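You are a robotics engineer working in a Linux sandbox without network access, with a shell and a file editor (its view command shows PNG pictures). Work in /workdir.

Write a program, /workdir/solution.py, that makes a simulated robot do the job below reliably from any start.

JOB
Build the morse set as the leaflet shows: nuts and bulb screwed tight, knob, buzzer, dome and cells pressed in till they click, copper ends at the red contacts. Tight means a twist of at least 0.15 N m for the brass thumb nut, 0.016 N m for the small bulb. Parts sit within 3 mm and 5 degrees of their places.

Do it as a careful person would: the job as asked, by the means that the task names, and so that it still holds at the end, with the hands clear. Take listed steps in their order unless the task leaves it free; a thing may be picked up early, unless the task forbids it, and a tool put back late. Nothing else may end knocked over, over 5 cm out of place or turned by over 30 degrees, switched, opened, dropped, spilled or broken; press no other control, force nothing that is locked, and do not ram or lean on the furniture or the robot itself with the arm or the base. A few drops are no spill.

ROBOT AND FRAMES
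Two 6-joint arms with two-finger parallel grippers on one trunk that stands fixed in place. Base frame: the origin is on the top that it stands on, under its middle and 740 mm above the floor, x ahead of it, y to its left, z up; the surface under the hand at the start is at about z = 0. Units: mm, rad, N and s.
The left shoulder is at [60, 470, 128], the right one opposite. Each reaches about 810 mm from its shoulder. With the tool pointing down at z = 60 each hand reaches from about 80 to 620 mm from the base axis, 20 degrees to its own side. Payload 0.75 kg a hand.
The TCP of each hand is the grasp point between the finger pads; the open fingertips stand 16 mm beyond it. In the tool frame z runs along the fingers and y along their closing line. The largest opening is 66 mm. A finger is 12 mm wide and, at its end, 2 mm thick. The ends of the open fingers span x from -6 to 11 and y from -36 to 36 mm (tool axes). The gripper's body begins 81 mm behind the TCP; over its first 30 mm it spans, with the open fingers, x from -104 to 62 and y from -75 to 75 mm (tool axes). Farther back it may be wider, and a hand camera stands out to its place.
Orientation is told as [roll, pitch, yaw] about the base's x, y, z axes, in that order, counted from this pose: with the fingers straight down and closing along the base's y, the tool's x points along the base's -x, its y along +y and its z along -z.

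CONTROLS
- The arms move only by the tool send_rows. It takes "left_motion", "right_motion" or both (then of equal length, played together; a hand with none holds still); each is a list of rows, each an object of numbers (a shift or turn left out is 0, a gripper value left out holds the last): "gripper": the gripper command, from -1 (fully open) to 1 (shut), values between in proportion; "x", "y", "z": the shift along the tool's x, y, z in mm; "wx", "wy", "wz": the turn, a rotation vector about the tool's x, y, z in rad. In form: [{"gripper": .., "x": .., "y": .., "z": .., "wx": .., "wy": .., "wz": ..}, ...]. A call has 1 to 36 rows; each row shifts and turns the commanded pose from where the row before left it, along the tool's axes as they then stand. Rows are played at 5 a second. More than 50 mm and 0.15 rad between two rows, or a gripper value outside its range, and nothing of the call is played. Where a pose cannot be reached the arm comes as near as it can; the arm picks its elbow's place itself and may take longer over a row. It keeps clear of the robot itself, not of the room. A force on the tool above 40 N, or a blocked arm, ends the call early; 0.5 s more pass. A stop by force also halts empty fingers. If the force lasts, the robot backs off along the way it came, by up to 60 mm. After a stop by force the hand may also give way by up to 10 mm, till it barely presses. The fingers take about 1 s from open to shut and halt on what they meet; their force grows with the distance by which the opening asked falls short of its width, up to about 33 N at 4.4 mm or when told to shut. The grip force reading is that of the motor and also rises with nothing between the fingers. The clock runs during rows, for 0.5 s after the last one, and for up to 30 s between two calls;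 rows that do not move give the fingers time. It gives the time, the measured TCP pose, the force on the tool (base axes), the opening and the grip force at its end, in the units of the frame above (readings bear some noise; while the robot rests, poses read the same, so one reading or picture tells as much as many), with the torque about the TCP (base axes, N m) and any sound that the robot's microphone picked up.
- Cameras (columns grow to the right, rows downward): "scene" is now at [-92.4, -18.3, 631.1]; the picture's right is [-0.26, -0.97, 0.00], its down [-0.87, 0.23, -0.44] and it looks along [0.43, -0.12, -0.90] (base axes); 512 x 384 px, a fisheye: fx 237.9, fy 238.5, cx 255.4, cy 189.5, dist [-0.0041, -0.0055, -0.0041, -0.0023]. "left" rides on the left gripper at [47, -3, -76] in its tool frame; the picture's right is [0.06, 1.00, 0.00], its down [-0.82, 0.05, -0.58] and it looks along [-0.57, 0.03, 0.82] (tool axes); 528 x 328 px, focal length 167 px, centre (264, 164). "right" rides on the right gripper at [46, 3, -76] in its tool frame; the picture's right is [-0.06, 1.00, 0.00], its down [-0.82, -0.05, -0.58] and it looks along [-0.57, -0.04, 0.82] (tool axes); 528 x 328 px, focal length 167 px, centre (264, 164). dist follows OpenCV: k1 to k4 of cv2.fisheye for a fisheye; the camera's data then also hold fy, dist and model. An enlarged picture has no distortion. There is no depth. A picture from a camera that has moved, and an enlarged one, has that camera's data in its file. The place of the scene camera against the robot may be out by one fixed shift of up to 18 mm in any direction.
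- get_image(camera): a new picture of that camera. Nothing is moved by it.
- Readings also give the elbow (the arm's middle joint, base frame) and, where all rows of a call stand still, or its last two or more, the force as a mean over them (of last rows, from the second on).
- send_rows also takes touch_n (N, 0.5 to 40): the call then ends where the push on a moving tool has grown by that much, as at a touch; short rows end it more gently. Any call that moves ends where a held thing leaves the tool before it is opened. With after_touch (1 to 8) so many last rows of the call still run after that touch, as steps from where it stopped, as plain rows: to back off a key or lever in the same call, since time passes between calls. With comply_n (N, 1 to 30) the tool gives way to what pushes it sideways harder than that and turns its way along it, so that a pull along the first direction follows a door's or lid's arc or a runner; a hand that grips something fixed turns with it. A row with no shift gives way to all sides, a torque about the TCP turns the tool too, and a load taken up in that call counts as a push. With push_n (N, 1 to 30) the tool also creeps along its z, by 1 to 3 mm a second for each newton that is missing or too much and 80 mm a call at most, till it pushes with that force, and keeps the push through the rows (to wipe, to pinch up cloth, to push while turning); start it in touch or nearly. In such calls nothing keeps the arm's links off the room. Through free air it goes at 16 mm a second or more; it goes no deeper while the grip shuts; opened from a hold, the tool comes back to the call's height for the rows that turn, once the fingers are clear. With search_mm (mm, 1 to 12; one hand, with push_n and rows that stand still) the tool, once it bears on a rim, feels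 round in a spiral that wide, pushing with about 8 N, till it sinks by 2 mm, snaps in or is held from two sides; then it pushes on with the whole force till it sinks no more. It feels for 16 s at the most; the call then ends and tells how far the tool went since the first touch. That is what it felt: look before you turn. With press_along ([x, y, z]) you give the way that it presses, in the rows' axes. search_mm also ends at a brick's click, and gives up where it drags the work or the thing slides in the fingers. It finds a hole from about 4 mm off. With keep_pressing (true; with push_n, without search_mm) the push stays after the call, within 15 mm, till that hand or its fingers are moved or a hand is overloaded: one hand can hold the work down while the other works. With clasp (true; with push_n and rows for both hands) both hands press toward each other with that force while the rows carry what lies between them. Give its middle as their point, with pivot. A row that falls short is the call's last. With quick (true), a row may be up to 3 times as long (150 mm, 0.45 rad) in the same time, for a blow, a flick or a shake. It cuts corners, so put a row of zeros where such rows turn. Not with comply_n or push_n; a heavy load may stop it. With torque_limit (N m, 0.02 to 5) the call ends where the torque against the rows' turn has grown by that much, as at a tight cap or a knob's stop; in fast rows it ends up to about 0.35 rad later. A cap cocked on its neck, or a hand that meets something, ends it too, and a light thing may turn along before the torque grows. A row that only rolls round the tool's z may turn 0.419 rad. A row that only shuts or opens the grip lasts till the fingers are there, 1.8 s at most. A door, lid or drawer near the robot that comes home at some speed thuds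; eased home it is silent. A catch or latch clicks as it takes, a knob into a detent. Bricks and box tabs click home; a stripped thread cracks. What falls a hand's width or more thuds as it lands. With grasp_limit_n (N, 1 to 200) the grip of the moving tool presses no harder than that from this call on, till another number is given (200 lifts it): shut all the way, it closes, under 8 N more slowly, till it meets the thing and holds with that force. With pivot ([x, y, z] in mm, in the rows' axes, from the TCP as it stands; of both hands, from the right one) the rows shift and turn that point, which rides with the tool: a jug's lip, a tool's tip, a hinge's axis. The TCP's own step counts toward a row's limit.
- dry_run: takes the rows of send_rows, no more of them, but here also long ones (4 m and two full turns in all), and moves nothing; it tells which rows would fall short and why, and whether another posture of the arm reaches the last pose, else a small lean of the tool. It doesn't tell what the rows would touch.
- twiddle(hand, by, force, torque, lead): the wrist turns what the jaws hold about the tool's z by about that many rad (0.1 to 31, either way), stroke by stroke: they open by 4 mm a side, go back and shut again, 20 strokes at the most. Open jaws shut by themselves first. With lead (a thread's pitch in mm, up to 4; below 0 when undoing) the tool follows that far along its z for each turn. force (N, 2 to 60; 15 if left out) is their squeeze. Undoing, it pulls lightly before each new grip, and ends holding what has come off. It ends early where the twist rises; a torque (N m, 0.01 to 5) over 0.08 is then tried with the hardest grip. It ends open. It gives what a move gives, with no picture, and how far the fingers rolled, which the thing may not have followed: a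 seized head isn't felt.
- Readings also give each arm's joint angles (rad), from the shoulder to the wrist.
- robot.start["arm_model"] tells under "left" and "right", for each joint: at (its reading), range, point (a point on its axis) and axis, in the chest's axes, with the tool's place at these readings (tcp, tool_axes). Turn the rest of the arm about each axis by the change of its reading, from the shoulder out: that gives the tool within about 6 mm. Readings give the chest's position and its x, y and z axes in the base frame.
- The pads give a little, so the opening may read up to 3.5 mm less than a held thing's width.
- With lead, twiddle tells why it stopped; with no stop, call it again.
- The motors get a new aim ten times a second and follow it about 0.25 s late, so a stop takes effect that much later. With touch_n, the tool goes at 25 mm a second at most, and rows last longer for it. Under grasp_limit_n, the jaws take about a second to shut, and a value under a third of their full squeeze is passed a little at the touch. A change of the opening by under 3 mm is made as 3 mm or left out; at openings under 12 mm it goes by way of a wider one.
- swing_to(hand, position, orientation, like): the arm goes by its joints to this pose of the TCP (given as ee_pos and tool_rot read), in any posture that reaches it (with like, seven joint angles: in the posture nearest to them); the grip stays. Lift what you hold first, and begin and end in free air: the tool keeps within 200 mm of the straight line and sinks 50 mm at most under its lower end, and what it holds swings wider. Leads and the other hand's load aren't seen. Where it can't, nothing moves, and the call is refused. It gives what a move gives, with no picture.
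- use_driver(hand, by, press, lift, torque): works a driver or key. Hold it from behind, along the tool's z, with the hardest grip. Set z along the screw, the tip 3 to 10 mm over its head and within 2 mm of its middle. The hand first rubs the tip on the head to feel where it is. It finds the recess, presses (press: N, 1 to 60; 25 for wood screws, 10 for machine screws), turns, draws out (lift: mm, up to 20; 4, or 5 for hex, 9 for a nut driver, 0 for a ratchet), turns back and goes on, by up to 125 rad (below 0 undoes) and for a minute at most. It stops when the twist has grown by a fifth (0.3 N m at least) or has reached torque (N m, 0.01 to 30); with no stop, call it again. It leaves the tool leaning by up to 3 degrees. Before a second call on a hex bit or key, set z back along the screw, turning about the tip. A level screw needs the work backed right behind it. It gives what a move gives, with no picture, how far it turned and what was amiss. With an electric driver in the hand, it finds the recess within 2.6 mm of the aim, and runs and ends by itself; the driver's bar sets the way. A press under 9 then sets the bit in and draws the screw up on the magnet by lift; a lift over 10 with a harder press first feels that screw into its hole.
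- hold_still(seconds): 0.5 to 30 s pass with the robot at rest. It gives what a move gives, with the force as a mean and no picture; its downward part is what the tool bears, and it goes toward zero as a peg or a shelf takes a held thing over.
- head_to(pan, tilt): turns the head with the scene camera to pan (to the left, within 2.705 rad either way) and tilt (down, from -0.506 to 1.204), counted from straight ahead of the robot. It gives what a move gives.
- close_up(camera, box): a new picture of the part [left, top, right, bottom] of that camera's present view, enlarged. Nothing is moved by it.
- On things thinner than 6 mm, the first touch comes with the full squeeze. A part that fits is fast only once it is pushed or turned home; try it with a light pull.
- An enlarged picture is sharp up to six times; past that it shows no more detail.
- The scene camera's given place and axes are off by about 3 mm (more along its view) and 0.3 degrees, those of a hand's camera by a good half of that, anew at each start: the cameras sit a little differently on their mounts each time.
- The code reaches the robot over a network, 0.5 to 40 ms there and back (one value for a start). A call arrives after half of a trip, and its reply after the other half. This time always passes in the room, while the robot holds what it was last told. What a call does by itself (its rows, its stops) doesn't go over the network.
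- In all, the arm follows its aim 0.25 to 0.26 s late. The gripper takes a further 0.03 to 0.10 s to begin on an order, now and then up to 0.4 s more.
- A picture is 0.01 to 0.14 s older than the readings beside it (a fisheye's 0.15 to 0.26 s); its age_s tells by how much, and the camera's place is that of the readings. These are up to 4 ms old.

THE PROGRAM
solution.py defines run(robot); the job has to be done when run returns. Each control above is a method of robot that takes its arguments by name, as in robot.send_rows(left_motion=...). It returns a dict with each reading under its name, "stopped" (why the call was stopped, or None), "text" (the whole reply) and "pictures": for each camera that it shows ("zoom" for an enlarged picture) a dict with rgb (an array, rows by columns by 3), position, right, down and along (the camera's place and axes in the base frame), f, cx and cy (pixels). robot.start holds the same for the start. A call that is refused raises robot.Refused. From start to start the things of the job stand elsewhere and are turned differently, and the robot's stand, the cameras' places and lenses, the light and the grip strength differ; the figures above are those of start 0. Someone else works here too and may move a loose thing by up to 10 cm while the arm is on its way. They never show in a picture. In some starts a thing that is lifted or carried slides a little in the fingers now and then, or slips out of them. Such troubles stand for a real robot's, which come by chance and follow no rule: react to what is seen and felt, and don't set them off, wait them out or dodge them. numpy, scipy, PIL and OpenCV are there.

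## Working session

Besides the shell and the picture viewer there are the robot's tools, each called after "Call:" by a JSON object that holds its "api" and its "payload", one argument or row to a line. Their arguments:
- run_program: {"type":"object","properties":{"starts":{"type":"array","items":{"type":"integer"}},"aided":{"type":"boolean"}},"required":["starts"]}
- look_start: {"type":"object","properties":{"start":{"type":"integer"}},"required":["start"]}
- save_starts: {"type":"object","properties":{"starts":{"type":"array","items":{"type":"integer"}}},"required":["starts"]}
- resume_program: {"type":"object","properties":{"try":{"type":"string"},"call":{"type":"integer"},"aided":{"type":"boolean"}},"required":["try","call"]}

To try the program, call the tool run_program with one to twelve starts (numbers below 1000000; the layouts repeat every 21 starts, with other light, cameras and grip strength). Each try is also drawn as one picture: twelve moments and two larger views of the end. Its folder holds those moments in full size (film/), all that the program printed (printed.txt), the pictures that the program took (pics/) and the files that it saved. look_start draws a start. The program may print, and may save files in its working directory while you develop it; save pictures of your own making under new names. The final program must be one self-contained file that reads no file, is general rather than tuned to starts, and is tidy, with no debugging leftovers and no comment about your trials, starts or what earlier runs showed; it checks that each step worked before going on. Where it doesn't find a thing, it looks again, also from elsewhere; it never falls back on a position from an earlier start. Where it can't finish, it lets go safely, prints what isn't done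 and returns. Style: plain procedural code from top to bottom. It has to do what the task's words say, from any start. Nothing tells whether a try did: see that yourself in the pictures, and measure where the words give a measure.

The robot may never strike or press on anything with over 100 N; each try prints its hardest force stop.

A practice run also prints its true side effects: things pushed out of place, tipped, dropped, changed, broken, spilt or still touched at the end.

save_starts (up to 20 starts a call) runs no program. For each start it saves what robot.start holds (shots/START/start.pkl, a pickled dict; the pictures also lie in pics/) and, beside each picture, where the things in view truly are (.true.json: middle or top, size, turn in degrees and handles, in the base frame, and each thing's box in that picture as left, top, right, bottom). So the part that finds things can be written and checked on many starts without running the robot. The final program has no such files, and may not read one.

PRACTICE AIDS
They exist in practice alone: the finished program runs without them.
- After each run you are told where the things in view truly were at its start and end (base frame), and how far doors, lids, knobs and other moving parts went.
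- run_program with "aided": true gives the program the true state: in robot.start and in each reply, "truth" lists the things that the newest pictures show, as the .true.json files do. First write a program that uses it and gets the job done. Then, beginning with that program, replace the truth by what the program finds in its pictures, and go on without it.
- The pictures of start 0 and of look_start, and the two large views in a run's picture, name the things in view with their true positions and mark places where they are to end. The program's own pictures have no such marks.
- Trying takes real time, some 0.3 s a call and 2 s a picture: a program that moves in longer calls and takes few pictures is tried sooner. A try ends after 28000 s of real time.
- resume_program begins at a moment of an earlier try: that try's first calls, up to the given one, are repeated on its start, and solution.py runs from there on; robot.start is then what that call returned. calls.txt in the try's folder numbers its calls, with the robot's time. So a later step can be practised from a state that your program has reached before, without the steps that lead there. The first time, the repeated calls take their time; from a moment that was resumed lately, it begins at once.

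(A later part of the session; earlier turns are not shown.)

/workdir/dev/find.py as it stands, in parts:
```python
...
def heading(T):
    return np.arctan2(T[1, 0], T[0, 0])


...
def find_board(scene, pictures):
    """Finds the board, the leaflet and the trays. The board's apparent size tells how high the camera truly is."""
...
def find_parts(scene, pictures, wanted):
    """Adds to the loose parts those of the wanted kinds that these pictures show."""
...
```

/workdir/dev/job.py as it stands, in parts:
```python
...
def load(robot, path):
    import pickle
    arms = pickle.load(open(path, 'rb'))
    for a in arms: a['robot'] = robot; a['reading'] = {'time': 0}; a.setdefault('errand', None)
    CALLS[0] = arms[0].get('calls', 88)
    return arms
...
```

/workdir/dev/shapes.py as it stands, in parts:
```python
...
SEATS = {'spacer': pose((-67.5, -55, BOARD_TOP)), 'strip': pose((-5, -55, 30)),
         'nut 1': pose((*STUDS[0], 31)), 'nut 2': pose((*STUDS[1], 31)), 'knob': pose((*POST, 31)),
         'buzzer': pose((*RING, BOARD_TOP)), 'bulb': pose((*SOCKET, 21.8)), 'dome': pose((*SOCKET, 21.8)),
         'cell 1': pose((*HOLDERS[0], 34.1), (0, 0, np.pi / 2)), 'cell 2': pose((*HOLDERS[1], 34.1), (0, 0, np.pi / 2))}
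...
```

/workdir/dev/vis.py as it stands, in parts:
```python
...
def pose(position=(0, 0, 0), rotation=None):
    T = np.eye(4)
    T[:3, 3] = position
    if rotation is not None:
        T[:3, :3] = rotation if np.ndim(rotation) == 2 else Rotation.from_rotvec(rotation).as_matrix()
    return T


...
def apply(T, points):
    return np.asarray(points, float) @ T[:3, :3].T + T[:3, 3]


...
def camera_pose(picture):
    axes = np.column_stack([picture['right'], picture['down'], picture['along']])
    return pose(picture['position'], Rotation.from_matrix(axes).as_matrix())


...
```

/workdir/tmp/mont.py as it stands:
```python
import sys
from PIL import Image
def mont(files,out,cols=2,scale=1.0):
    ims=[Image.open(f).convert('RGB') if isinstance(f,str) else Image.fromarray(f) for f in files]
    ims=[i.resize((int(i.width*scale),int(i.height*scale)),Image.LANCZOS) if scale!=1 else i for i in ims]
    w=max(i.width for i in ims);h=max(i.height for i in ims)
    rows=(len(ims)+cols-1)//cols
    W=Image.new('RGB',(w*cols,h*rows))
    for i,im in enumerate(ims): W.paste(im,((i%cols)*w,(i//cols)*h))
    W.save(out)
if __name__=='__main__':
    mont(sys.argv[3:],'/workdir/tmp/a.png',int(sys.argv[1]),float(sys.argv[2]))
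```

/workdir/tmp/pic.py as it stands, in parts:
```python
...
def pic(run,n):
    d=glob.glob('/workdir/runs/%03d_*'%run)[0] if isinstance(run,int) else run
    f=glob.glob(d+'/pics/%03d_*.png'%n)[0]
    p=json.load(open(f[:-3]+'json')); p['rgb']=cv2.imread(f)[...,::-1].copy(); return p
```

```bash
cd /workdir && cat dev/job.py
```

```text
from plan import *

# ---------------------------------------------------------------- getting ready


def survey(arms):
    """Finds the board and the loose parts anew, with both arms out of the way."""
    robot, scene = arms[0]['robot'], arms[0]['scene']
    for arm in arms:
        park(arm)
    pictures = scene_pictures(robot)
    for p in pictures: snap('scene', p)  # DEV
    if not find_board(scene, pictures):
        raise Trouble('the board is not in sight')
    wanted = [name for name in SEATS if name not in scene['fitted']][any(arm['held'] for arm in arms):]
    scene['loose'] = []
    find_parts(scene, pictures, map(kind, wanted))


def calibrate(arm):
    """Learns the arm's errors from views of the board with the hand turned four ways."""
    side, seen = 1 if arm['hand'] == 'left' else -1, 0
    for x, y, z, yaw in ((-40, 0, 20, 0), (-30, 10, 10, -1.4), (-40, 30, 10, 1.2), (20, 20, 2, -2.4)):
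        spot = apply(board_pose(arm['scene']['place']), (x * side, y, safe_height(arm) + z))
        path = route(arm, pointing_down(spot, yaw * side), safe_height(arm))
        if path is not None:
            follow(arm, path, 66)
            if seen:
                seen += look_at_board(arm, [photograph(arm)], (0.1, 0.05)) is not None
            elif find_mount(arm):
                seen += look_at_board(arm, [photograph(arm)], (0.5, 0.2), 30) is not None
    if seen < 2:
        raise Trouble('the hand does not see the board')
    arm['calibrated'] = True


def take_over(arms, arm):
    for other in arms:
        if other is not arm:
            park(other)
    if not arm['calibrated']:
        calibrate(arm)


# ---------------------------------------------------------------- taking a part


def locate(arm, thing, search):
    """Measures where a loose part lies; tells how far that is from where it was thought to be."""
    shape, guess = SHAPES[thing['kind']], thing['pose']
    picture = photograph(arm, corners_of(shape, guess), 8 + 1.2 * search)
    spread = scatter((2 + search, 2 + search, 0.5), (0.3, 0.3, 2 + search / 6))
    T, share = look_at_part(arm, [picture], thing['kind'], guess, spread, obstacles(arm['scene'], thing), search)
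    if share < 0.5:
        raise Trouble('the %s is not where it was' % thing['kind'])
    step = gap(guess, T) * (1, 1, 0, 0, 0, PARTS[thing['kind']]['alike'] <= 2)
    thing['pose'] = nudged(guess, step)
    return np.linalg.norm(step[:2])


def check_grip(arm):
    name = arm['held'][0]
    if abs(arm['width'] - PARTS[kind(name)]['width']) > 3:
        arm['held'] = None
        raise Trouble('the %s is not in the fingers' % kind(name))


def measure_held(arm, pictures, around, loosely):
    """Measures how the part sits in the fingers, where it may have slid or tilted."""
    name, held = arm['held']
    about_tips = carried(pose((-3, 0, -16)) @ held)
    fits = []
    for mm, degrees, reaches in (((0.5, 0.25, 0.3), (0.3, 0.4, 0.3), (1, 0.6, 0.5)),
                                 ((2, 0.3, 2), (0.4, 4, 0.4), (3, 2, 1, 0.6, 0.6)))[:1 + loosely]:
        spread = about_tips @ scatter(mm, degrees) @ about_tips.T
        T, share = look_at_part(arm, pictures, name, hand_pose(arm) @ held, spread, around, 0, reaches)
        fits.append((share - 0.03 * len(fits), T))
    share, T = max(fits, key=lambda fit: fit[0])
    if share < 0.5:
        raise Trouble('the %s does not sit in the fingers as it should' % kind(name))
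    arm['held'] = name, inverse(hand_pose(arm)) @ T
    note('  held', arm['held'][1][:3, 3], np.degrees(Rotation.from_matrix(arm['held'][1][:3, :3] @ DOWN).as_euler('xyz')))


def close_on(arm, name, T, grasp):
    """Lowers the open fingers around the part that lies at this pose, and shuts them."""
    target = T @ grasp
    move(arm, (raised(target, 19), 2), (target, 2))
    home_in(arm, target, 1.2, 1.2, 4)
    if np.hypot(*miss(arm, target)) > 3.6:
        raise Trouble('the fingers do not get down around the %s' % kind(name))
    relax(arm)
    held = inverse(hand_pose(arm)) @ T
    set_fingers(arm, 0, grasp_limit_n=PARTS[kind(name)]['squeeze'])
    held[1, 3] = 0
    arm['held'] = name, held
    check_grip(arm)


def plan_errand(arms, name, thing, attempt):
    """Chooses an arm and a grasp that take the thing to its seat, or else to the relay spot."""
    scene = arms[0]['scene']
    board, seat = board_pose(scene['place']), scene['seats'][name]
    spot = pose((*RELAY, BOARD_TOP - corners_of(SHAPES[kind(name)], np.eye(4))[:, 2].min()), seat[:3, :3])
    pitches = (0, -0.3, 0.3, -0.55, 0.55)
    choices = [(seat, [0], EASY), (seat, [0], FAIR), (spot, [0], FAIR), (seat, [0], TIGHT), (spot, pitches, TIGHT)]
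    for goal, pitches, ease in choices:
        plan = None if goal is spot and thing.get('relayed') else plan_transfer(arms, thing, board @ goal, pitches, 1.1 * attempt, ease)
        if plan:
            arm, grasp, thing['pose'], end = plan
            note('PLAN', name, arm['hand'], 'direct' if goal is seat else 'relay', ease['margin'], np.degrees([yaw_of(thing['pose'] @ grasp), yaw_of(end @ grasp)]))
            return arm, {'thing': thing, 'grasp': grasp, 'seat': inverse(board) @ end, 'direct': goal is seat, 'setbacks': 0}
    raise Trouble('no hand can take the %s where it lies' % kind(name))


def fetch(arms, name, attempt):
    """Picks up a loose part of this kind; gives the arm that holds it."""
    scene = arms[0]['scene']
    things = [thing for thing in scene['loose'] if thing['kind'] == kind(name)]
    if not things:
        raise Trouble('no %s is in sight' % kind(name))
    thing = min(things, key=lambda t: np.linalg.norm(t['pose'][:2, 3] - scene['place'][:2]))
    for _ in range(4):
        arm, errand = plan_errand(arms, name, thing, attempt)
        take_over(arms, arm)
        travel(arm, raised(thing['pose'] @ errand['grasp'], 55), 66)
        if locate(arm, thing, 25) < 15:
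            break
    else:
        raise Trouble('the %s does not stay put' % kind(name))
    move(arm, (raised(thing['pose'] @ errand['grasp'], 22), 10), opening=PARTS[kind(name)]['open'])
    locate(arm, thing, 3)
    close_on(arm, name, thing['pose'], errand['grasp'])
    scene['loose'] = [other for other in scene['loose'] if other is not thing]
    arm['errand'], arm['clicked'], here = errand, False, hand_pose(arm)
    move(arm, (raised(here, 18), 2.5), (raised(here, max(30, safe_height(arm) - here[2, 3])), 10))
    check_grip(arm)
    return arm


# ---------------------------------------------------------------- fitting a part


def sight(arm, seat, loosely=False):
    """Measures the board and the held part; gives the seat's pose."""
    check_grip(arm)
    name, held = arm['held']
    shape, scene = SHAPES[kind(name)], arm['scene']
    both = np.r_[corners_of(shape, hand_pose(arm) @ held), corners_of(shape, board_pose(scene['place']) @ seat)]
    pictures = [photograph(arm), photograph(arm, both)]
    board = track_board(arm, pictures)
    measure_held(arm, pictures, [(assembly(scene), board)], loosely)
    note('  off seat', gap(board @ seat, hand_pose(arm) @ arm['held'][1]) * [1, 1, 1, 57.3, 57.3, 57.3])
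    return board @ seat


def holding_at(arm, T, height):
    """The hand's pose that has the held part so far above this pose."""
    return raised(T @ inverse(arm['held'][1]), height)


def way_in(sort):
    """The steps into the seat, as shifts along the part and heights.

    A cell first lowers its flat end between the walls, using the room beside its nub, and then slides back."""
    entry, stop = PARTS[sort]['entry'], PARTS[sort]['stop']
    if sort == 'cell':
        return [[(1, entry + 2.5), (1, 12)], [(-0.4, 11.5), (0, stop)]]
    return [[(0, entry + 2.5), (0, max(entry - 6, stop))]] + [[(0, stop)]] * (entry - 6 > stop)


def lower(arm, goal, steps):
    """Lowers the held part step by step; False if something holds it up."""
    for legs in steps:
        targets = [holding_at(arm, goal @ pose((shift, 0, 0)), height) for shift, height in legs]
        move(arm, *[(target, 1.4) for target in targets])
        if miss(arm, targets[-1])[1] > 3.5:
            return False
    return True


def put_on(arm, seat, steps):
    """Brings the held part over its seat and lowers it; gives the seat's pose."""
    hover, stop = steps[0][0][1] + 3.5, steps[-1][-1][1]
    travel(arm, holding_at(arm, board_pose(arm['scene']['place']) @ seat, hover + 7))
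    for _ in range(6):
        goal = sight(arm, seat, True)
        move(arm, (holding_at(arm, goal @ pose((steps[0][0][0], 0, 0)), hover), 1.5))
        goal = sight(arm, seat)
        if lower(arm, goal, steps):
            goal = sight(arm, seat, True)
            off = (hand_pose(arm) @ arm['held'][1] - goal)[:3, 3]
            if np.hypot(*off[:2]) < 2 and off[2] < stop + 2.5:
                return goal
        move(arm, (holding_at(arm, goal, hover + 6), 2.5))
    raise Trouble('the %s does not go on' % kind(arm['held'][0]))


def let_go(arm, opening):
    relax(arm)
    set_fingers(arm, opening)
    arm['held'] = None
    move(arm, (raised(hand_pose(arm), 24), 4))


def set_down(arm, T):
    """Lays the held part down loosely at this pose."""
    thing = arm['errand']['thing']
    travel(arm, holding_at(arm, T, 16))
    move(arm, (holding_at(arm, T, 0), 2))
    let_go(arm, PARTS[thing['kind']]['open'])
    thing['pose'], arm['errand'] = T, None
    arm['scene']['loose'].append(thing)


def press_home(arm, goal):
    name, target = arm['held'][0], holding_at(arm, goal, 0)
    for force in (5, 10, 16, 22, 28):
        if not arm['clicked']:
            press(arm, target, force)
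    if not arm['clicked']:
        arm['held'] = None
        raise Trouble('the %s does not click in' % kind(name))


def look_at_fitted(arm, name, seat, height):
    """The seat's pose, and the step from it to the part (None if unseen), which should stand so high above it."""
    shape, scene = SHAPES[kind(name)], arm['scene']
    above = raised(seat, height)
    pictures = [photograph(arm), photograph(arm, corners_of(shape, board_pose(scene['place']) @ above), 14)]
    board = track_board(arm, pictures, [(shape, above)])
    T, share = look_at_part(arm, pictures, name, board @ above, scatter((1.5, 1.5, 2), 1.5), [(assembly(scene), board)])
    note('  fitted', gap(board @ seat, T) * [1, 1, 1, 57.3, 57.3, 57.3])
    return board @ seat, gap(board @ seat, T) if share > 0.55 else None


# ---------------------------------------------------------------- screwing a part down


def stroke_range(arm):
    """The yaws between which the hand can roll here, from counterclockwise to clockwise."""
    yaw, limits = yaw_of(hand_pose(arm)), []
    for way in (1, -1):
        for limit in way * np.arange(2.4, -1, -0.4):
            path = [arm['joints'] + arm['spin'] * angle for angle in np.linspace(0, yaw - limit, 8)]
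            if abs(path[-1][5]) < 2.9 and dry_run(arm, path):
                limits.append(limit)
                break
    if len(limits) < 2 or limits[0] - limits[1] < 0.7:
        raise Trouble('the hand has no room to turn')
    note('strokes', yaw, limits)
    return limits


def regrip(arm, name, height, yaw, aside):
    """Opens, rolls back, looks, and brings the open fingers around the part again; gives its axis and its height."""
    part = PARTS[kind(name)]
    relax(arm)
    roll(arm, yaw_of(hand_pose(arm)) - yaw, 0.4, part['width'] + 11)
    settle_aim(arm)
    goal, off = look_at_fitted(arm, name, SEATS[name], max(0, height - 0.5))
    if off is None:
        raise Trouble('the %s is not in its place' % kind(name))
    home_in(arm, pointing_down(goal[:3, 3] + (part['tips'] - 0.5) * UP, yaw) @ pose((-aside, 0, -16)), 0.9, 1.3)
    return goal[:3, 3], off[2]


def stroke(arm, angle, rate, axis, home):
    """Shuts the fingers and turns; a little off the axis, which works against the creeping of the light board."""
    free = roll(arm, angle, rate, 0, axis + np.clip((home - axis) / 6, -0.6, 0.6), torque_limit=0.11)
    note('  stroke', 'twist', twist(arm), free, arm['scene']['place'])
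    return free


def screw_nut(arm, name, height, first, last, home):
    """Runs the nut down until it resists, then tightens it in small steps until the wrist feels enough twist."""
    for _ in range(int(70 / (first - last)) + 2):
        axis, height = regrip(arm, name, height, first, 1)
        if stroke(arm, first - last, 0.25 if height > 2.5 else 0.13, axis, home) and twist(arm) < 0.17:
            continue
        axis, height = regrip(arm, name, height, min(first, last + 2), 3.5)
        if height < 2.5:
            set_fingers(arm, 0)
            press(arm, hand_pose(arm), 6)
            for _ in range(8):
                roll(arm, 0.08, 0.1, about=axis)
                note('    twist', twist(arm), arm['width'], arm['reading'][arm['hand'] + '_moment'])
                if twist(arm) > NUT_TWIST:
                    return
    raise Trouble('the nut does not get tight')


def screw_bulb(arm, name, height, first, last, home):
    """Turns the bulb with a light grip until it is down and the fingers slide on the glass."""
    heights, stiff = [height], False
    for _ in range(int(40 / (first - last)) + 3):
        axis, height = regrip(arm, name, heights[-1], first, 1.5)
        earlier = heights[max(0, len(heights) - int(np.ceil(3 / (first - last))))]
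        if stiff and height < 2.8 and earlier - height < 0.35:
            return
        heights.append(height)
        stiff = not stroke(arm, first - last, 0.25, axis, home) or twist(arm) > BULB_TWIST
    raise Trouble('the bulb does not get tight')


def screw_home(arm, goal):
    name, held = arm['held']
    height = (hand_pose(arm) @ held - goal)[2, 3]
    first, last = stroke_range(arm)
    if height > 3:
        press(arm, holding_at(arm, goal, min(height, PARTS[kind(name)]['stop'])), 2)
        roll(arm, yaw_of(hand_pose(arm)) - last, 0.2, about=goal[:3, 3])
    arm['held'] = None
    (screw_bulb if name == 'bulb' else screw_nut)(arm, name, height, first, last, goal[:3, 3])


# ---------------------------------------------------------------- the job

ATTEMPTS = 5


def retake(arm, name):
    """Takes hold of a part again that was left on its seat; gives the seat's pose, or None if it is not there."""
    part, errand = PARTS[kind(name)], arm['errand']
    above = raised(board_pose(arm['scene']['place']) @ errand['seat'] @ errand['grasp'], part['stop'] + 22)
    travel(arm, above, part['open'])
    for height in (0, part['stop']):
        goal, off = look_at_fitted(arm, name, errand['seat'], height)
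        if off is not None and np.hypot(*off[:2]) < 2.5 and np.abs(off[3:]).max() < 0.07:
            close_on(arm, name, goal @ pose(off[:3]), errand['grasp'])
            return goal
    arm['errand'] = None
    return None


def bring(arms, name, attempt):
    """Gets the part onto its seat, by way of the relay spot if need be; gives the arm that holds it, and the seat."""
    for arm in arms:
        if arm['errand'] and arm['errand']['direct'] and not arm['held']:
            goal = retake(arm, name)
            if goal is not None:
                return arm, goal
    for _ in range(4):
        arm = next((arm for arm in arms if arm['held']), None) or fetch(arms, name, attempt)
        errand = arm['errand']
        if errand['direct']:
            return arm, put_on(arm, errand['seat'], way_in(kind(name)))
        set_down(arm, board_pose(arm['scene']['place']) @ errand['seat'])
        errand['thing']['relayed'] = True
    raise Trouble('no hand can bring the %s to its place' % kind(name))


def fit_part(arms, name, attempt):
    part = PARTS[kind(name)]
    if name == 'knob' and not any(arm['errand'] for arm in arms):
        measure_strip(arms, arms[0])
    arm, goal = bring(arms, name, attempt)
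    if part['fix'] == 'press':
        press_home(arm, goal)
    if part['fix'] == 'screw':
        screw_home(arm, goal)
    let_go(arm, part['open'])
    seat = arm['errand']['seat']
    _, off = look_at_fitted(arm, name, seat, 0)
    if off is None or np.hypot(*off[:2]) > 2.9 or abs(off[2]) > 4.5 or np.abs(off[3:]).max() > 0.08:
        raise Trouble('the %s does not sit right' % kind(name))
    arm['scene']['fitted'][name], arm['errand'] = placed(SHAPES[kind(name)], seat, 0.4), None


def measure_strip(arms, arm):
    """Measures how the nuts have clamped the strip, whose holes have some play; the knob's seat goes with it."""
    scene, seat = arm['scene'], SEATS['strip']
    take_over(arms, arm)
    travel(arm, pointing_down(apply(board_pose(scene['place']), (5, 0, safe_height(arm)))), 66)
    pictures = [photograph(arm), photograph(arm, corners_of(SHAPES['strip'], board_pose(scene['place']) @ seat))]
    board = track_board(arm, pictures)
    about_studs = carried(inverse(SEATS['spacer']) @ seat)
    spread = about_studs @ scatter((0.6, 0.6, 0.3), (0.1, 0.2, 1.0)) @ about_studs.T
    T, share = look_at_part(arm, pictures, 'strip', board @ seat, spread, [(assembly(scene, 'strip'), board)])
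    if share > 0.55:
        seat = nudged(seat, gap(board @ seat, T) * (1, 1, 0, 0, 0, 1))
        scene['fitted']['strip'] = placed(SHAPES['strip'], seat, 1.0)
        scene['seats']['knob'] = seat @ inverse(SEATS['strip']) @ SEATS['knob']
        note('KNOB SEAT', scene['seats']['knob'][:3, 3])


def back_off(arms, patience):
    """Frees the hands after a trouble. A held part stays in the fingers, unless it has had too many setbacks."""
    for arm in arms:
        after_stop(arm)
        if arm['held'] and abs(arm['width'] - PARTS[kind(arm['held'][0])]['width']) > 3:
            arm['held'] = None
        if arm['held']:
            arm['errand']['setbacks'] += 1
            if arm['errand']['setbacks'] > patience:
                set_down(arm, arm['errand']['thing']['pose'])
        elif hand_pose(arm)[2, 3] < safe_height(arm):
            let_go(arm, min(66, arm['width'] + 14))


def run(robot):
    scene = {'place': np.array([170.0, 0, -np.pi / 2]), 'leaflet': pose((400, 0, 0)), 'trays': [], 'loose': [],
             'fitted': {}, 'seats': dict(SEATS)}
    arms = [new_arm(robot, hand, scene) for hand in HANDS]
    build(arms)


def build(arms):
    scene = arms[0]['scene']
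    for name in SEATS:
        if name in scene['fitted']: continue  # DEV
        dump(arms, name)  # DEV
        for attempt in range(ATTEMPTS):
            try:
                if attempt:
                    back_off(arms, 2)
                if attempt or not scene['loose']:
                    survey(arms)
                fit_part(arms, name, attempt)
                break
            except Trouble as trouble:
                print('%s: %s' % (name, trouble))
                note('TROUBLE', name, trouble, 'call', CALLS[0])
        else:
            break
    finish(arms)


def finish(arms):
    """Lets go, takes the hands away, and tells what is left to do."""
    try:
        back_off(arms, 0)
        for arm in arms:
            park(arm)
    except Trouble as trouble:
        print('The hands are not parked: %s' % trouble)
    left = [name for name in SEATS if name not in arms[0]['scene']['fitted']]
    print('Not done: ' + ', '.join(left) if left else 'The morse set is built.')


# DEV
def dump(arms, tag):
    import pickle
    pickle.dump([{k: v for k, v in a.items() if k not in ('robot', 'reading')} | {'calls': CALLS[0]} for a in arms], open(tag.replace(' ', '') + '.pkl', 'wb'))
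    note('STEP', tag, 'call', CALLS[0], 'time', arms[0]['reading']['time'], arms[1]['reading']['time'])
def load(robot, path):
    import pickle
    arms = pickle.load(open(path, 'rb'))
    for a in arms: a['robot'] = robot; a['reading'] = {'time': 0}; a.setdefault('errand', None)
    CALLS[0] = arms[0].get('calls', 88)
    return arms
# END
```

```bash
cd /workdir && cat tmp/f4.py tmp/pic.py tmp/ed.py tmp/res.sh tmp/k1.py; ls runs/045_start19 | head -30; ls runs/045_start19/pics | head; grep -n "scene\|TROUBLE\|STEP" runs/045_start19/log.txt | grep -v snap | head -80
```

```text
import sys,time,os,glob; sys.path[:0]=['/workdir/dev','/workdir/tmp']; os.chdir('/workdir/tmp')
from job import *
from pic import pic
import find
find.note=lambda *a: print(*[np.round(x,1).tolist() if isinstance(x,np.ndarray) else round(x,2) if isinstance(x,float) else x for x in a[0:]],end=' | ')
for s in sys.argv[1:]:
    run=glob.glob('/workdir/runs/'+s)[0]
    Z=[pic(run,int(f.split("/")[-1][:3])) for f in sorted(glob.glob(run+"/pics/*zoom.png"))[:3]]
    for z in Z: z['pose']=camera_pose(z)
    scene={'place':np.array([170.0,0,-np.pi/2]),'leaflet':pose((400,0,0)),'loose':[],'fitted':{},'trays':[]}; t0=time.time()
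    find_board(scene,Z); t1=time.time(); find_parts(scene,Z,map(kind,SEATS)); print('%.1f %.1f'%(t1-t0,time.time()-t1));print()
import json,glob,cv2,numpy as np
def pic(run,n):
    d=glob.glob('/workdir/runs/%03d_*'%run)[0] if isinstance(run,int) else run
    f=glob.glob(d+'/pics/%03d_*.png'%n)[0]
    p=json.load(open(f[:-3]+'json')); p['rgb']=cv2.imread(f)[...,::-1].copy(); return p
def sub(f,a,b,n=1):
    f='/workdir/dev/'+f+'.py'; s=open(f).read(); assert a in s,(f,a); open(f,'w').write(s.replace(a,b,n))
def fn(f,name,new):
    """replace a whole top-level function (new may be '' or hold several)"""
    import re
    f='/workdir/dev/'+f+'.py'; s=open(f).read()
    m=re.search(r'^def %s\(.*?(?=^\S|\Z)'%name,s,flags=re.M|re.S); assert m,name
    open(f,'w').write((s[:m.start()]+(new.strip('\n')+'\n\n\n' if new else '')+s[m.end():]).rstrip('\n')+'\n')
#!/bin/bash
# res.sh RUNDIR_PREFIX STEP: dev build that resumes from the dump before STEP
d=$(ls -d /workdir/runs/$1*|head -1)
python /workdir/dev/build.py dev >/dev/null
cat >> /workdir/solution.py <<EOT
def run(robot):
    build(load(robot,'$d/$2.pkl'))
EOT
grep "STEP" $d/log.txt | tr -d ' ' | grep "STEP$2"
import sys,glob,pickle,re,os; sys.path[:0]=['/workdir/dev','/workdir/tmp']; os.chdir('/workdir/tmp')
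from job import *
from pic import pic
import see; see.note=lambda *a:None; see.snap=lambda *a:None
for run in sorted(glob.glob('/workdir/runs/045_*')):
    log=open(run+'/log.txt').read()
    if 'PLAN knob right' not in log: continue
    arms=pickle.load(open(run+'/buzzer.pkl','rb')); arm=arms[1]
    t=log[log.index('PLAN knob right'):]
    m=re.search(r'#(\d+) r send_rows \d+  t \S+ \[([^\]]*)\] w (4\d\.\d)[^\n]*\nknob',t); n=int(m.group(1))
    for k in range(n-12,n+12):
        try: p=pic(run,k)
        except IndexError: continue
        if p['f']>300:
            arm['joints']=solve_joints(arm,camera_pose(p)@inverse(arm['read mount']),joints_for(arm,pointing_down(eval(m.group(2)))))
            if np.linalg.norm(hand_pose(arm)[:3,3]-eval(m.group(2)))<3: break
    arm['width']=float(m.group(3)); arm['held']=None
    H=hand_pose(arm); print(k,n,H[:3,3].round(1),end=" "); guess=pose((H@[3,0,0,1])[:3]*[1,1,0]+[0,0,18])
    SHAPES['top']=[disc('any',13.4,22)]
    SHAPES['top'][0]['material']=DARK
    T,sh=look_at_part(arm,[p],'knob',guess,scatter((3,3,.3),.2),[(TABLE_TOP,pose((0,0,17)))],4)
    T2,sh2=look_at_part(arm,[p],'top',T,scatter((1,1,5),.2),[],0,(1,.6,.4,.3,.3))
    c=camera_at(arm)[:3,3]; a=apply(T2,(0,0,22)); s=(40-c[2])/(a[2]-c[2]); b=c+(a-c)*s
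    print(run[-7:],round(sh,2),round(sh2,2),'r if top at 40: %.2f'%(13.4*s),'xy diff',((b-T[:3,3])@H[:3,:3])[:2].round(2), T[2,3].round(2))
bulb.pkl
buzzer.pkl
calls.txt
film
film.png
knob.pkl
leads.txt
log.txt
nut1.pkl
nut2.pkl
pics
printed.txt
snap
solution.py
spacer.pkl
strip.pkl
000_left.json
000_left.png
000_right.json
000_right.png
000_scene.json
000_scene.png
012_scene.json
012_scene.png
013_zoom.json
013_zoom.png
3:STEP spacer call 2 time 0.8 1.5
11:scene board 0.873 [157.46, -23.42, 7.67] -86.453
12:scene tray 0.675 [161.49, 237.77, -0.25] -1.862
13:scene tray 0.756 [168.32, -287.46, -0.36] 5.45
14:scene spacer 0.936 [228.82, 199.42, 4.0] [0.0, 0.0, -1.58]
15:scene knob 0.84 [57.65, 203.57, 4.0] [0.0, 0.0, -0.29]
16:scene buzzer 0.822 [139.96, -250.21, 4.0] [0.0, 0.0, -0.57]
17:scene dome 0.779 [146.55, -328.48, 4.0] [0.0, 0.0, -2.06]
18:scene cell 0.716 [220.95, -316.64, 16.88] [0.0, 0.0, -175.37]
19:scene strip 0.668 [163.26, 276.74, 15.7] [0.0, 0.0, -1.65]
20:scene bulb 0.64 [463.5, 159.62, 0.0] [0.0, 0.0, 0.03]
21:scene cell 0.581 [213.98, -247.65, 16.88] [0.0, 0.0, 3.79]
22:scene nut 0.556 [148.51, 200.3, 4.0] [0.0, 0.0, -0.39]
23:scene nut 0.49 [102.21, 201.63, 4.0] [0.0, 0.0, -0.01]
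101:STEP strip call 61 time 99.3 11.6
157:STEP nut 1 call 90 time 143.9 11.6
383:STEP nut 2 call 210 time 343.6 11.6
613:STEP knob call 332 time 524.1 11.6
800:TROUBLE knob the knob does not go on call 431
808:scene board 0.782 [153.75, -18.67, 7.28] -90.453
809:scene tray 0.811 [161.76, 238.23, -0.14] -1.837
810:scene tray 0.744 [168.78, -287.49, -0.26] 5.472
811:scene buzzer 0.824 [140.48, -250.26, 4.0] [0.0, 0.0, 0.16]
812:scene dome 0.783 [147.26, -329.1, 4.0] [0.0, 0.0, -4.05]
813:scene cell 0.717 [221.46, -316.74, 16.88] [0.0, 0.0, -175.53]
814:scene cell 0.589 [214.52, -247.5, 16.88] [0.0, 0.0, 4.67]
815:scene bulb 0.564 [463.21, 160.64, 0.0] [0.0, 0.0, -0.25]
858:STEP buzzer call 459 time 682.3 723.3
915:STEP bulb call 490 time 682.3 770.5
923:TROUBLE bulb the bulb is not where it was call 499
931:scene board 0.794 [153.65, -18.73, 7.52] -90.425
932:scene tray 0.808 [161.72, 238.16, -0.21] -1.828
933:scene tray 0.758 [168.71, -287.38, -0.3] 5.463
934:scene dome 0.782 [147.13, -328.83, 4.0] [0.0, 0.0, -1.17]
935:scene cell 0.724 [221.31, -316.58, 16.88] [0.0, 0.0, -175.56]
936:scene cell 0.585 [214.34, -247.38, 16.88] [0.0, 0.0, 4.76]
937:scene bulb 0.442 [464.02, 116.68, 0.0] [0.0, 0.0, 0.09]
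943:TROUBLE bulb the bulb is not where it was call 515
951:scene board 0.793 [153.64, -18.73, 7.52] -90.413
952:scene tray 0.807 [161.71, 238.17, -0.21] -1.842
953:scene tray 0.757 [168.7, -287.37, -0.29] 5.462
954:scene dome 0.784 [147.1, -328.92, 4.0] [0.0, 0.0, -0.45]
955:scene cell 0.715 [221.33, -316.62, 16.88] [0.0, 0.0, -175.46]
956:scene cell 0.585 [214.34, -247.38, 16.88] [0.0, 0.0, 4.71]
957:TROUBLE bulb no bulb is in sight call 525
963:scene board 0.796 [153.63, -18.72, 7.53] -90.42
964:scene tray 0.807 [161.72, 238.16, -0.22] -1.835
965:scene tray 0.756 [168.69, -287.36, -0.29] 5.465
966:scene dome 0.783 [147.13, -328.84, 4.0] [0.0, 0.0, -1.32]
967:scene cell 0.713 [221.29, -316.6, 16.88] [0.0, 0.0, -175.44]
968:scene cell 0.584 [214.34, -247.38, 16.88] [0.0, 0.0, 4.77]
969:TROUBLE bulb no bulb is in sight call 532
975:scene board 0.794 [153.63, -18.73, 7.54] -90.412
976:scene tray 0.807 [161.71, 238.16, -0.22] -1.841
977:scene tray 0.758 [168.7, -287.38, -0.31] 5.463
978:scene dome 0.785 [147.12, -328.79, 4.0] [0.0, 0.0, -1.29]
979:scene cell 0.709 [221.31, -316.6, 16.88] [0.0, 0.0, -175.49]
980:scene cell 0.591 [214.3, -247.37, 16.88] [0.0, 0.0, 4.74]
981:TROUBLE bulb no bulb is in sight call 539
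```

```bash
cd /workdir && python tmp/mont.py 2 1.2 runs/045_start19/pics/012_scene.png runs/045_start19/pics/013_zoom.png runs/045_start19/pics/014_zoom.png runs/045_start19/pics/015_zoom.png; ls shots | head -30
```

```text
0
1
10
11
12
13
14
15
16
17
18
19
2
3
4
5
6
7
8
9
```

View /workdir/tmp/a.png

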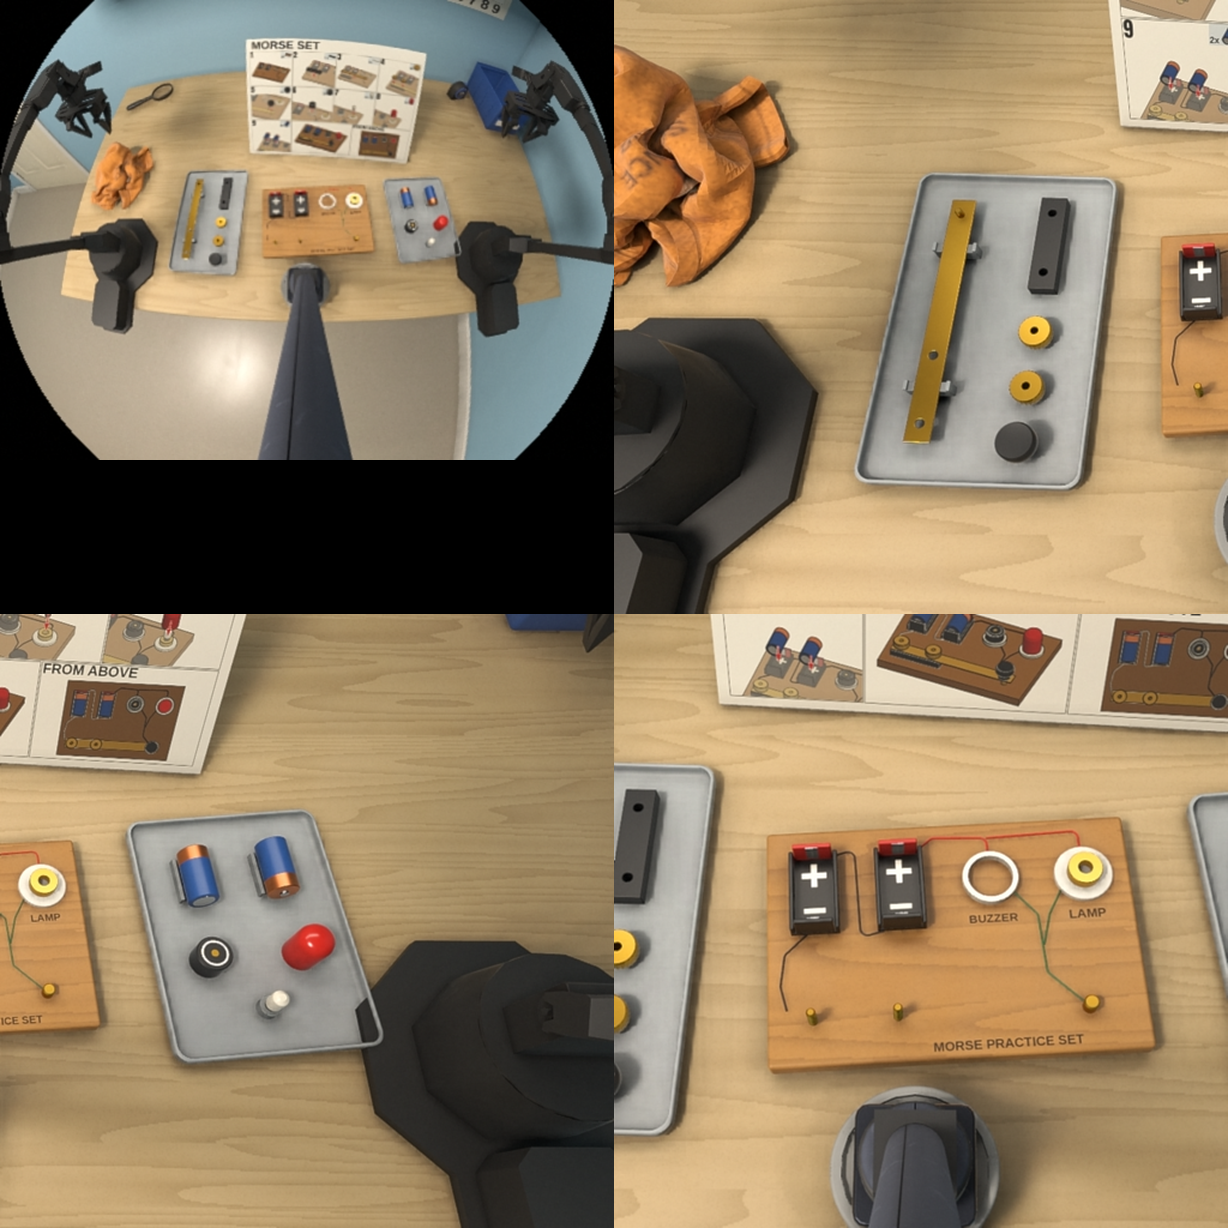

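```bash
cd /workdir && ls shots/19 shots/19/pics 2>/dev/null; python - <<'E'
import json,glob
for f in glob.glob('/workdir/shots/19/**/*scene*.true.json',recursive=True):
    d=json.load(open(f)); 
    print(type(d))
    for t in (d if isinstance(d,list) else d.get('things',d)): print(t)
E
ls runs | tail -32
```

```text
shots/19:
pics
start.pkl

shots/19/pics:
000_left.json
000_left.png
000_left.true.json
000_right.json
000_right.png
000_right.true.json
000_scene.json
000_scene.png
000_scene.true.json
<class 'dict'>
{'name': 'morse board', 'centre': [160.0, -25.0, 20.0], 'size': [250.0, 170.0, 39.0], 'yaw': -86.0, 'tilt': 0, 'foot_top_z': [0.0, 39.0], 'box': [253, 222, 354, 307]}
{'name': 'spacer block', 'centre': [230.0, 198.0, 10.0], 'size': [85.0, 22.0, 12.0], 'yaw': -1.0, 'tilt': 0, 'foot_top_z': [4.0, 16.0], 'box': [232, 203, 251, 229]}
{'name': 'brass strip', 'centre': [164.0, 275.0, 21.0], 'size': [210.0, 20.0, 10.0], 'yaw': -1.0, 'tilt': 0, 'foot_top_z': [16.0, 26.0], 'box': [187, 196, 228, 257]}
{'name': 'brass thumb nut', 'centre': [150.0, 199.0, 11.0], 'size': [25.0, 25.0, 14.0], 'yaw': 89.0, 'tilt': 0, 'foot_top_z': [4.0, 19.0], 'box': [225, 233, 235, 243]}
{'name': 'brass thumb nut', 'centre': [104.0, 200.0, 11.0], 'size': [25.0, 25.0, 14.0], 'yaw': 89.0, 'tilt': 0, 'foot_top_z': [4.0, 19.0], 'box': [218, 246, 227, 257]}
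{'name': 'round cell', 'centre': [219.0, -249.0, 17.0], 'size': [26.0, 50.0, 26.0], 'yaw': -84.0, 'tilt': 0, 'foot_top_z': [4.0, 30.0], 'box': [376, 256, 387, 276]}
{'name': 'round cell', 'centre': [225.0, -319.0, 17.0], 'size': [26.0, 50.0, 26.0], 'yaw': 96.0, 'tilt': 0, 'foot_top_z': [4.0, 30.0], 'box': [394, 259, 407, 279]}
{'name': 'key knob', 'centre': [59.0, 201.0, 15.0], 'size': [30.0, 30.0, 21.0], 'yaw': 89.0, 'tilt': 0, 'foot_top_z': [4.0, 25.0], 'box': [210, 258, 221, 271]}
{'name': 'buzzer', 'centre': [143.0, -251.0, 14.0], 'size': [30.0, 30.0, 20.0], 'yaw': 96.0, 'tilt': 0, 'foot_top_z': [4.0, 24.0], 'box': [370, 283, 384, 297]}
{'name': 'small bulb', 'centre': [103.0, -295.0, 19.0], 'size': [13.0, 13.0, 30.0], 'yaw': 96.0, 'tilt': 0, 'foot_top_z': [4.0, 34.0], 'box': [385, 303, 393, 309]}
{'name': 'lamp dome', 'centre': [151.0, -331.0, 23.0], 'size': [30.0, 30.0, 38.0], 'yaw': 96.0, 'tilt': 0, 'foot_top_z': [4.0, 42.0], 'box': [393, 286, 409, 300]}
{'name': 'morse set leaflet', 'centre': [438.0, -65.0, 133.0], 'size': [420.0, 193.0, 265.0], 'yaw': -93.0, 'tilt': 0, 'foot_top_z': [0.0, 265.0], 'box': [271, 99, 430, 242]}
{'name': 'key parts tray', 'centre': [163.0, 235.0, 10.0], 'size': [170.0, 270.0, 19.0], 'yaw': -91.0, 'tilt': 0, 'foot_top_z': [0.0, 19.0], 'box': [173, 187, 265, 283]}
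{'name': 'buzzer parts tray', 'centre': [172.0, -289.0, 7.0], 'size': [170.0, 220.0, 13.0], 'yaw': -84.0, 'tilt': 0, 'foot_top_z': [0.0, 13.0], 'box': [354, 240, 423, 334]}
{'name': 'tape measure', 'centre': [650.0, -530.0, 33.0], 'size': [72.0, 32.0, 67.0], 'yaw': -70.0, 'tilt': 1, 'foot_top_z': [0.0, 67.0], 'box': [435, 175, 452, 192]}
{'name': 'disc board', 'centre': [590.0, -375.0, 670.0], 'size': [150.0, 220.0, 20.0], 'yaw': 90.0, 'tilt': 0, 'foot_top_z': [660.0, 681.0], 'box': [471, 18, 478, 25]}
037_start1
038_start1
039_start1
039_start2
039_start3
040_start1
041_start1
042_start1
043_start0
043_start2
043_start3
043_start4
044_start10
044_start11
044_start12
044_start2
044_start3
044_start5
044_start6
044_start7
044_start8
044_start9
045_start13
045_start14
045_start15
045_start16
045_start17
045_start18
045_start19
045_start21
045_start29
045_start30
```

```bash
cd /workdir && cat > tmp/f5.py <<'E'
# offline finder vs truth for runs: leaflet + parts
import sys,time,os,glob,json,re; sys.path[:0]=['/workdir/dev','/workdir/tmp']; os.chdir('/workdir/tmp')
from job import *
from pic import pic
import find
LOGS=[]
find.note=lambda *a: LOGS.append(a)
NAMES={'spacer':'spacer block','strip':'brass strip','nut':'brass thumb nut','cell':'round cell','knob':'key knob','buzzer':'buzzer','bulb':'small bulb','dome':'lamp dome'}
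def truth(run):
    n=int(re.search(r'start(\d+)',run).group(1))%21
    d=json.load(open('/workdir/shots/%d/pics/000_scene.true.json'%n))
    return d['things'] if isinstance(d,dict) else d
def zooms(run):
    Z=[pic(run,int(f.split("/")[-1][:3])) for f in sorted(glob.glob(run+"/pics/*zoom.png"))[:3]]
    for z in Z: z['pose']=camera_pose(z)
    return Z
if __name__=='__main__':
  for s in sys.argv[1:]:
   for run in sorted(glob.glob('/workdir/runs/'+s)):
    Z=zooms(run); tr=truth(run); LOGS.clear()
    scene={'place':np.array([170.0,0,-np.pi/2]),'leaflet':pose((400,0,0)),'loose':[],'fitted':{},'trays':[],'searched':[]}; t0=time.time()
    find_board(scene,Z); t1=time.time(); find_parts(scene,Z,map(kind,SEATS))
    L=[t for t in tr if 'leaflet' in t['name']]
    c=apply(scene['leaflet'],(96.5,0,0))
    print(run[-11:],'t %.1f %.1f'%(t1-t0,time.time()-t1),'leaflet err',(c[:2]-L[0]['centre'][:2]).round(0) if L else None, round(np.degrees(heading(scene['leaflet']))-L[0]['yaw']-90,1) if L else None, end=' | ')
    for a in LOGS:
        if a[0]=='scene':
            d=min((np.hypot(*(a[3][:2]-t['centre'][:2])) for t in tr if t['name']==NAMES[a[1]]),default=-1)
            print('%s %.2f%s'%(a[1],a[2],'' if 0<=d<9 else ' !!%.0f'%d),end=' ')
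    print('n',len(scene['loose']))
E
python tmp/f5.py '044_*' '045_*'
```

```text
044_start10 t 4.2 7.6 leaflet err [  8. -28.] 0.0 | spacer 0.96 buzzer 0.90 knob 0.86 dome 0.76 cell 0.75 cell 0.72 strip 0.71 bulb 0.68 !!-1 nut 0.59 nut 0.58 n 10
044_start11 t 4.7 8.9 leaflet err None None | spacer 0.95 buzzer 0.85 knob 0.80 cell 0.78 dome 0.76 bulb 0.75 cell 0.73 strip 0.72 nut 0.54 nut 0.52 n 10
044_start12 t 4.0 7.6 leaflet err [ -6. -72.] -1.0 | spacer 0.96 knob 0.92 buzzer 0.87 bulb 0.79 !!-1 dome 0.79 cell 0.75 cell 0.71 strip 0.69 nut 0.61 nut 0.54 n 10
/044_start2 t 4.3 7.8 leaflet err [  2. -32.] 0.0 | spacer 0.96 buzzer 0.89 knob 0.88 dome 0.77 cell 0.75 cell 0.74 strip 0.71 bulb 0.69 !!-1 nut 0.62 nut 0.61 n 10
/044_start3 t 4.3 8.4 leaflet err [  5. -46.] 0.0 | spacer 0.96 buzzer 0.89 knob 0.88 dome 0.80 bulb 0.76 !!-1 cell 0.76 cell 0.73 strip 0.69 nut 0.62 nut 0.52 n 10
/044_start5 t 4.1 8.1 leaflet err [-2.  3.] -1.0 | spacer 0.96 buzzer 0.87 knob 0.83 strip 0.76 cell 0.75 dome 0.74 cell 0.69 bulb 0.66 !!-1 nut 0.56 nut 0.52 n 10
/044_start6 t 4.5 8.4 leaflet err [  2. -19.] 0.0 | spacer 0.97 buzzer 0.86 knob 0.83 cell 0.76 cell 0.70 bulb 0.66 !!-1 strip 0.66 dome 0.64 nut 0.55 nut 0.48 n 10
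/044_start7 t 4.8 9.1 leaflet err [ 9. 37.] 0.0 | spacer 0.96 buzzer 0.90 knob 0.86 dome 0.78 cell 0.72 bulb 0.71 !!-1 cell 0.70 strip 0.69 nut 0.60 nut 0.54 n 10
/044_start8 t 4.6 8.4 leaflet err [ -3. -28.] -1.0 | spacer 0.92 knob 0.84 buzzer 0.84 cell 0.76 dome 0.71 strip 0.71 cell 0.70 bulb 0.69 !!-1 nut 0.55 nut 0.55 n 10
/044_start9 t 4.2 7.9 leaflet err [  4. -84.] -1.0 | spacer 0.94 buzzer 0.89 knob 0.85 dome 0.79 bulb 0.76 !!-1 cell 0.69 strip 0.69 cell 0.64 nut 0.58 nut 0.58 n 10
045_start13 t 4.1 7.4 leaflet err None None | spacer 0.96 knob 0.93 buzzer 0.89 dome 0.78 cell 0.75 cell 0.74 strip 0.71 bulb 0.70 nut 0.62 nut 0.56 n 10
045_start14 t 4.3 7.5 leaflet err [ -6. -84.] -1.0 | spacer 0.96 buzzer 0.89 knob 0.85 cell 0.78 dome 0.77 bulb 0.77 !!-1 cell 0.71 strip 0.68 nut 0.58 nut 0.56 n 10
045_start15 t 4.3 8.2 leaflet err [ -1. -45.] -1.0 | spacer 0.94 !!12 buzzer 0.90 !!12 knob 0.87 !!12 dome 0.77 !!12 bulb 0.76 !!-1 cell 0.75 !!12 cell 0.73 !!13 strip 0.66 !!12 nut 0.57 !!13 nut 0.57 !!13 n 10
045_start16 t 4.5 8.3 leaflet err [  7. -40.] 0.0 | spacer 0.97 knob 0.87 buzzer 0.86 dome 0.80 cell 0.78 bulb 0.77 !!-1 strip 0.69 cell 0.69 nut 0.58 nut 0.52 n 10
045_start17 t 4.7 7.5 leaflet err None None | spacer 0.96 buzzer 0.90 knob 0.89 dome 0.80 bulb 0.75 !!-1 cell 0.74 cell 0.68 strip 0.68 nut 0.59 nut 0.57 n 10
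045_start18 t 4.2 7.6 leaflet err [1. 1.] 1.0 | spacer 0.95 buzzer 0.88 knob 0.86 dome 0.78 cell 0.76 bulb 0.76 !!-1 cell 0.71 strip 0.70 nut 0.61 nut 0.58 n 10
045_start19 t 4.8 8.5 leaflet err [ -6. -82.] -1.0 | spacer 0.94 knob 0.84 buzzer 0.82 dome 0.78 cell 0.72 strip 0.67 bulb 0.64 !!580 cell 0.58 nut 0.56 nut 0.49 n 10
045_start21 t 4.8 8.1 leaflet err [ 11. -62.] -1.0 | spacer 0.96 knob 0.89 buzzer 0.89 dome 0.77 cell 0.76 bulb 0.75 !!-1 cell 0.71 strip 0.69 nut 0.62 nut 0.59 n 10
045_start29 t 5.0 9.9 leaflet err [  1. -32.] -1.0 | spacer 0.97 buzzer 0.89 knob 0.88 dome 0.78 cell 0.72 bulb 0.72 !!-1 cell 0.71 strip 0.67 nut 0.58 nut 0.55 n 10
045_start30 t 5.1 10.1 leaflet err [  4. -60.] -1.0 | spacer 0.97 knob 0.94 buzzer 0.91 dome 0.78 cell 0.74 bulb 0.73 !!-1 cell 0.69 strip 0.68 nut 0.63 nut 0.55 n 10
```

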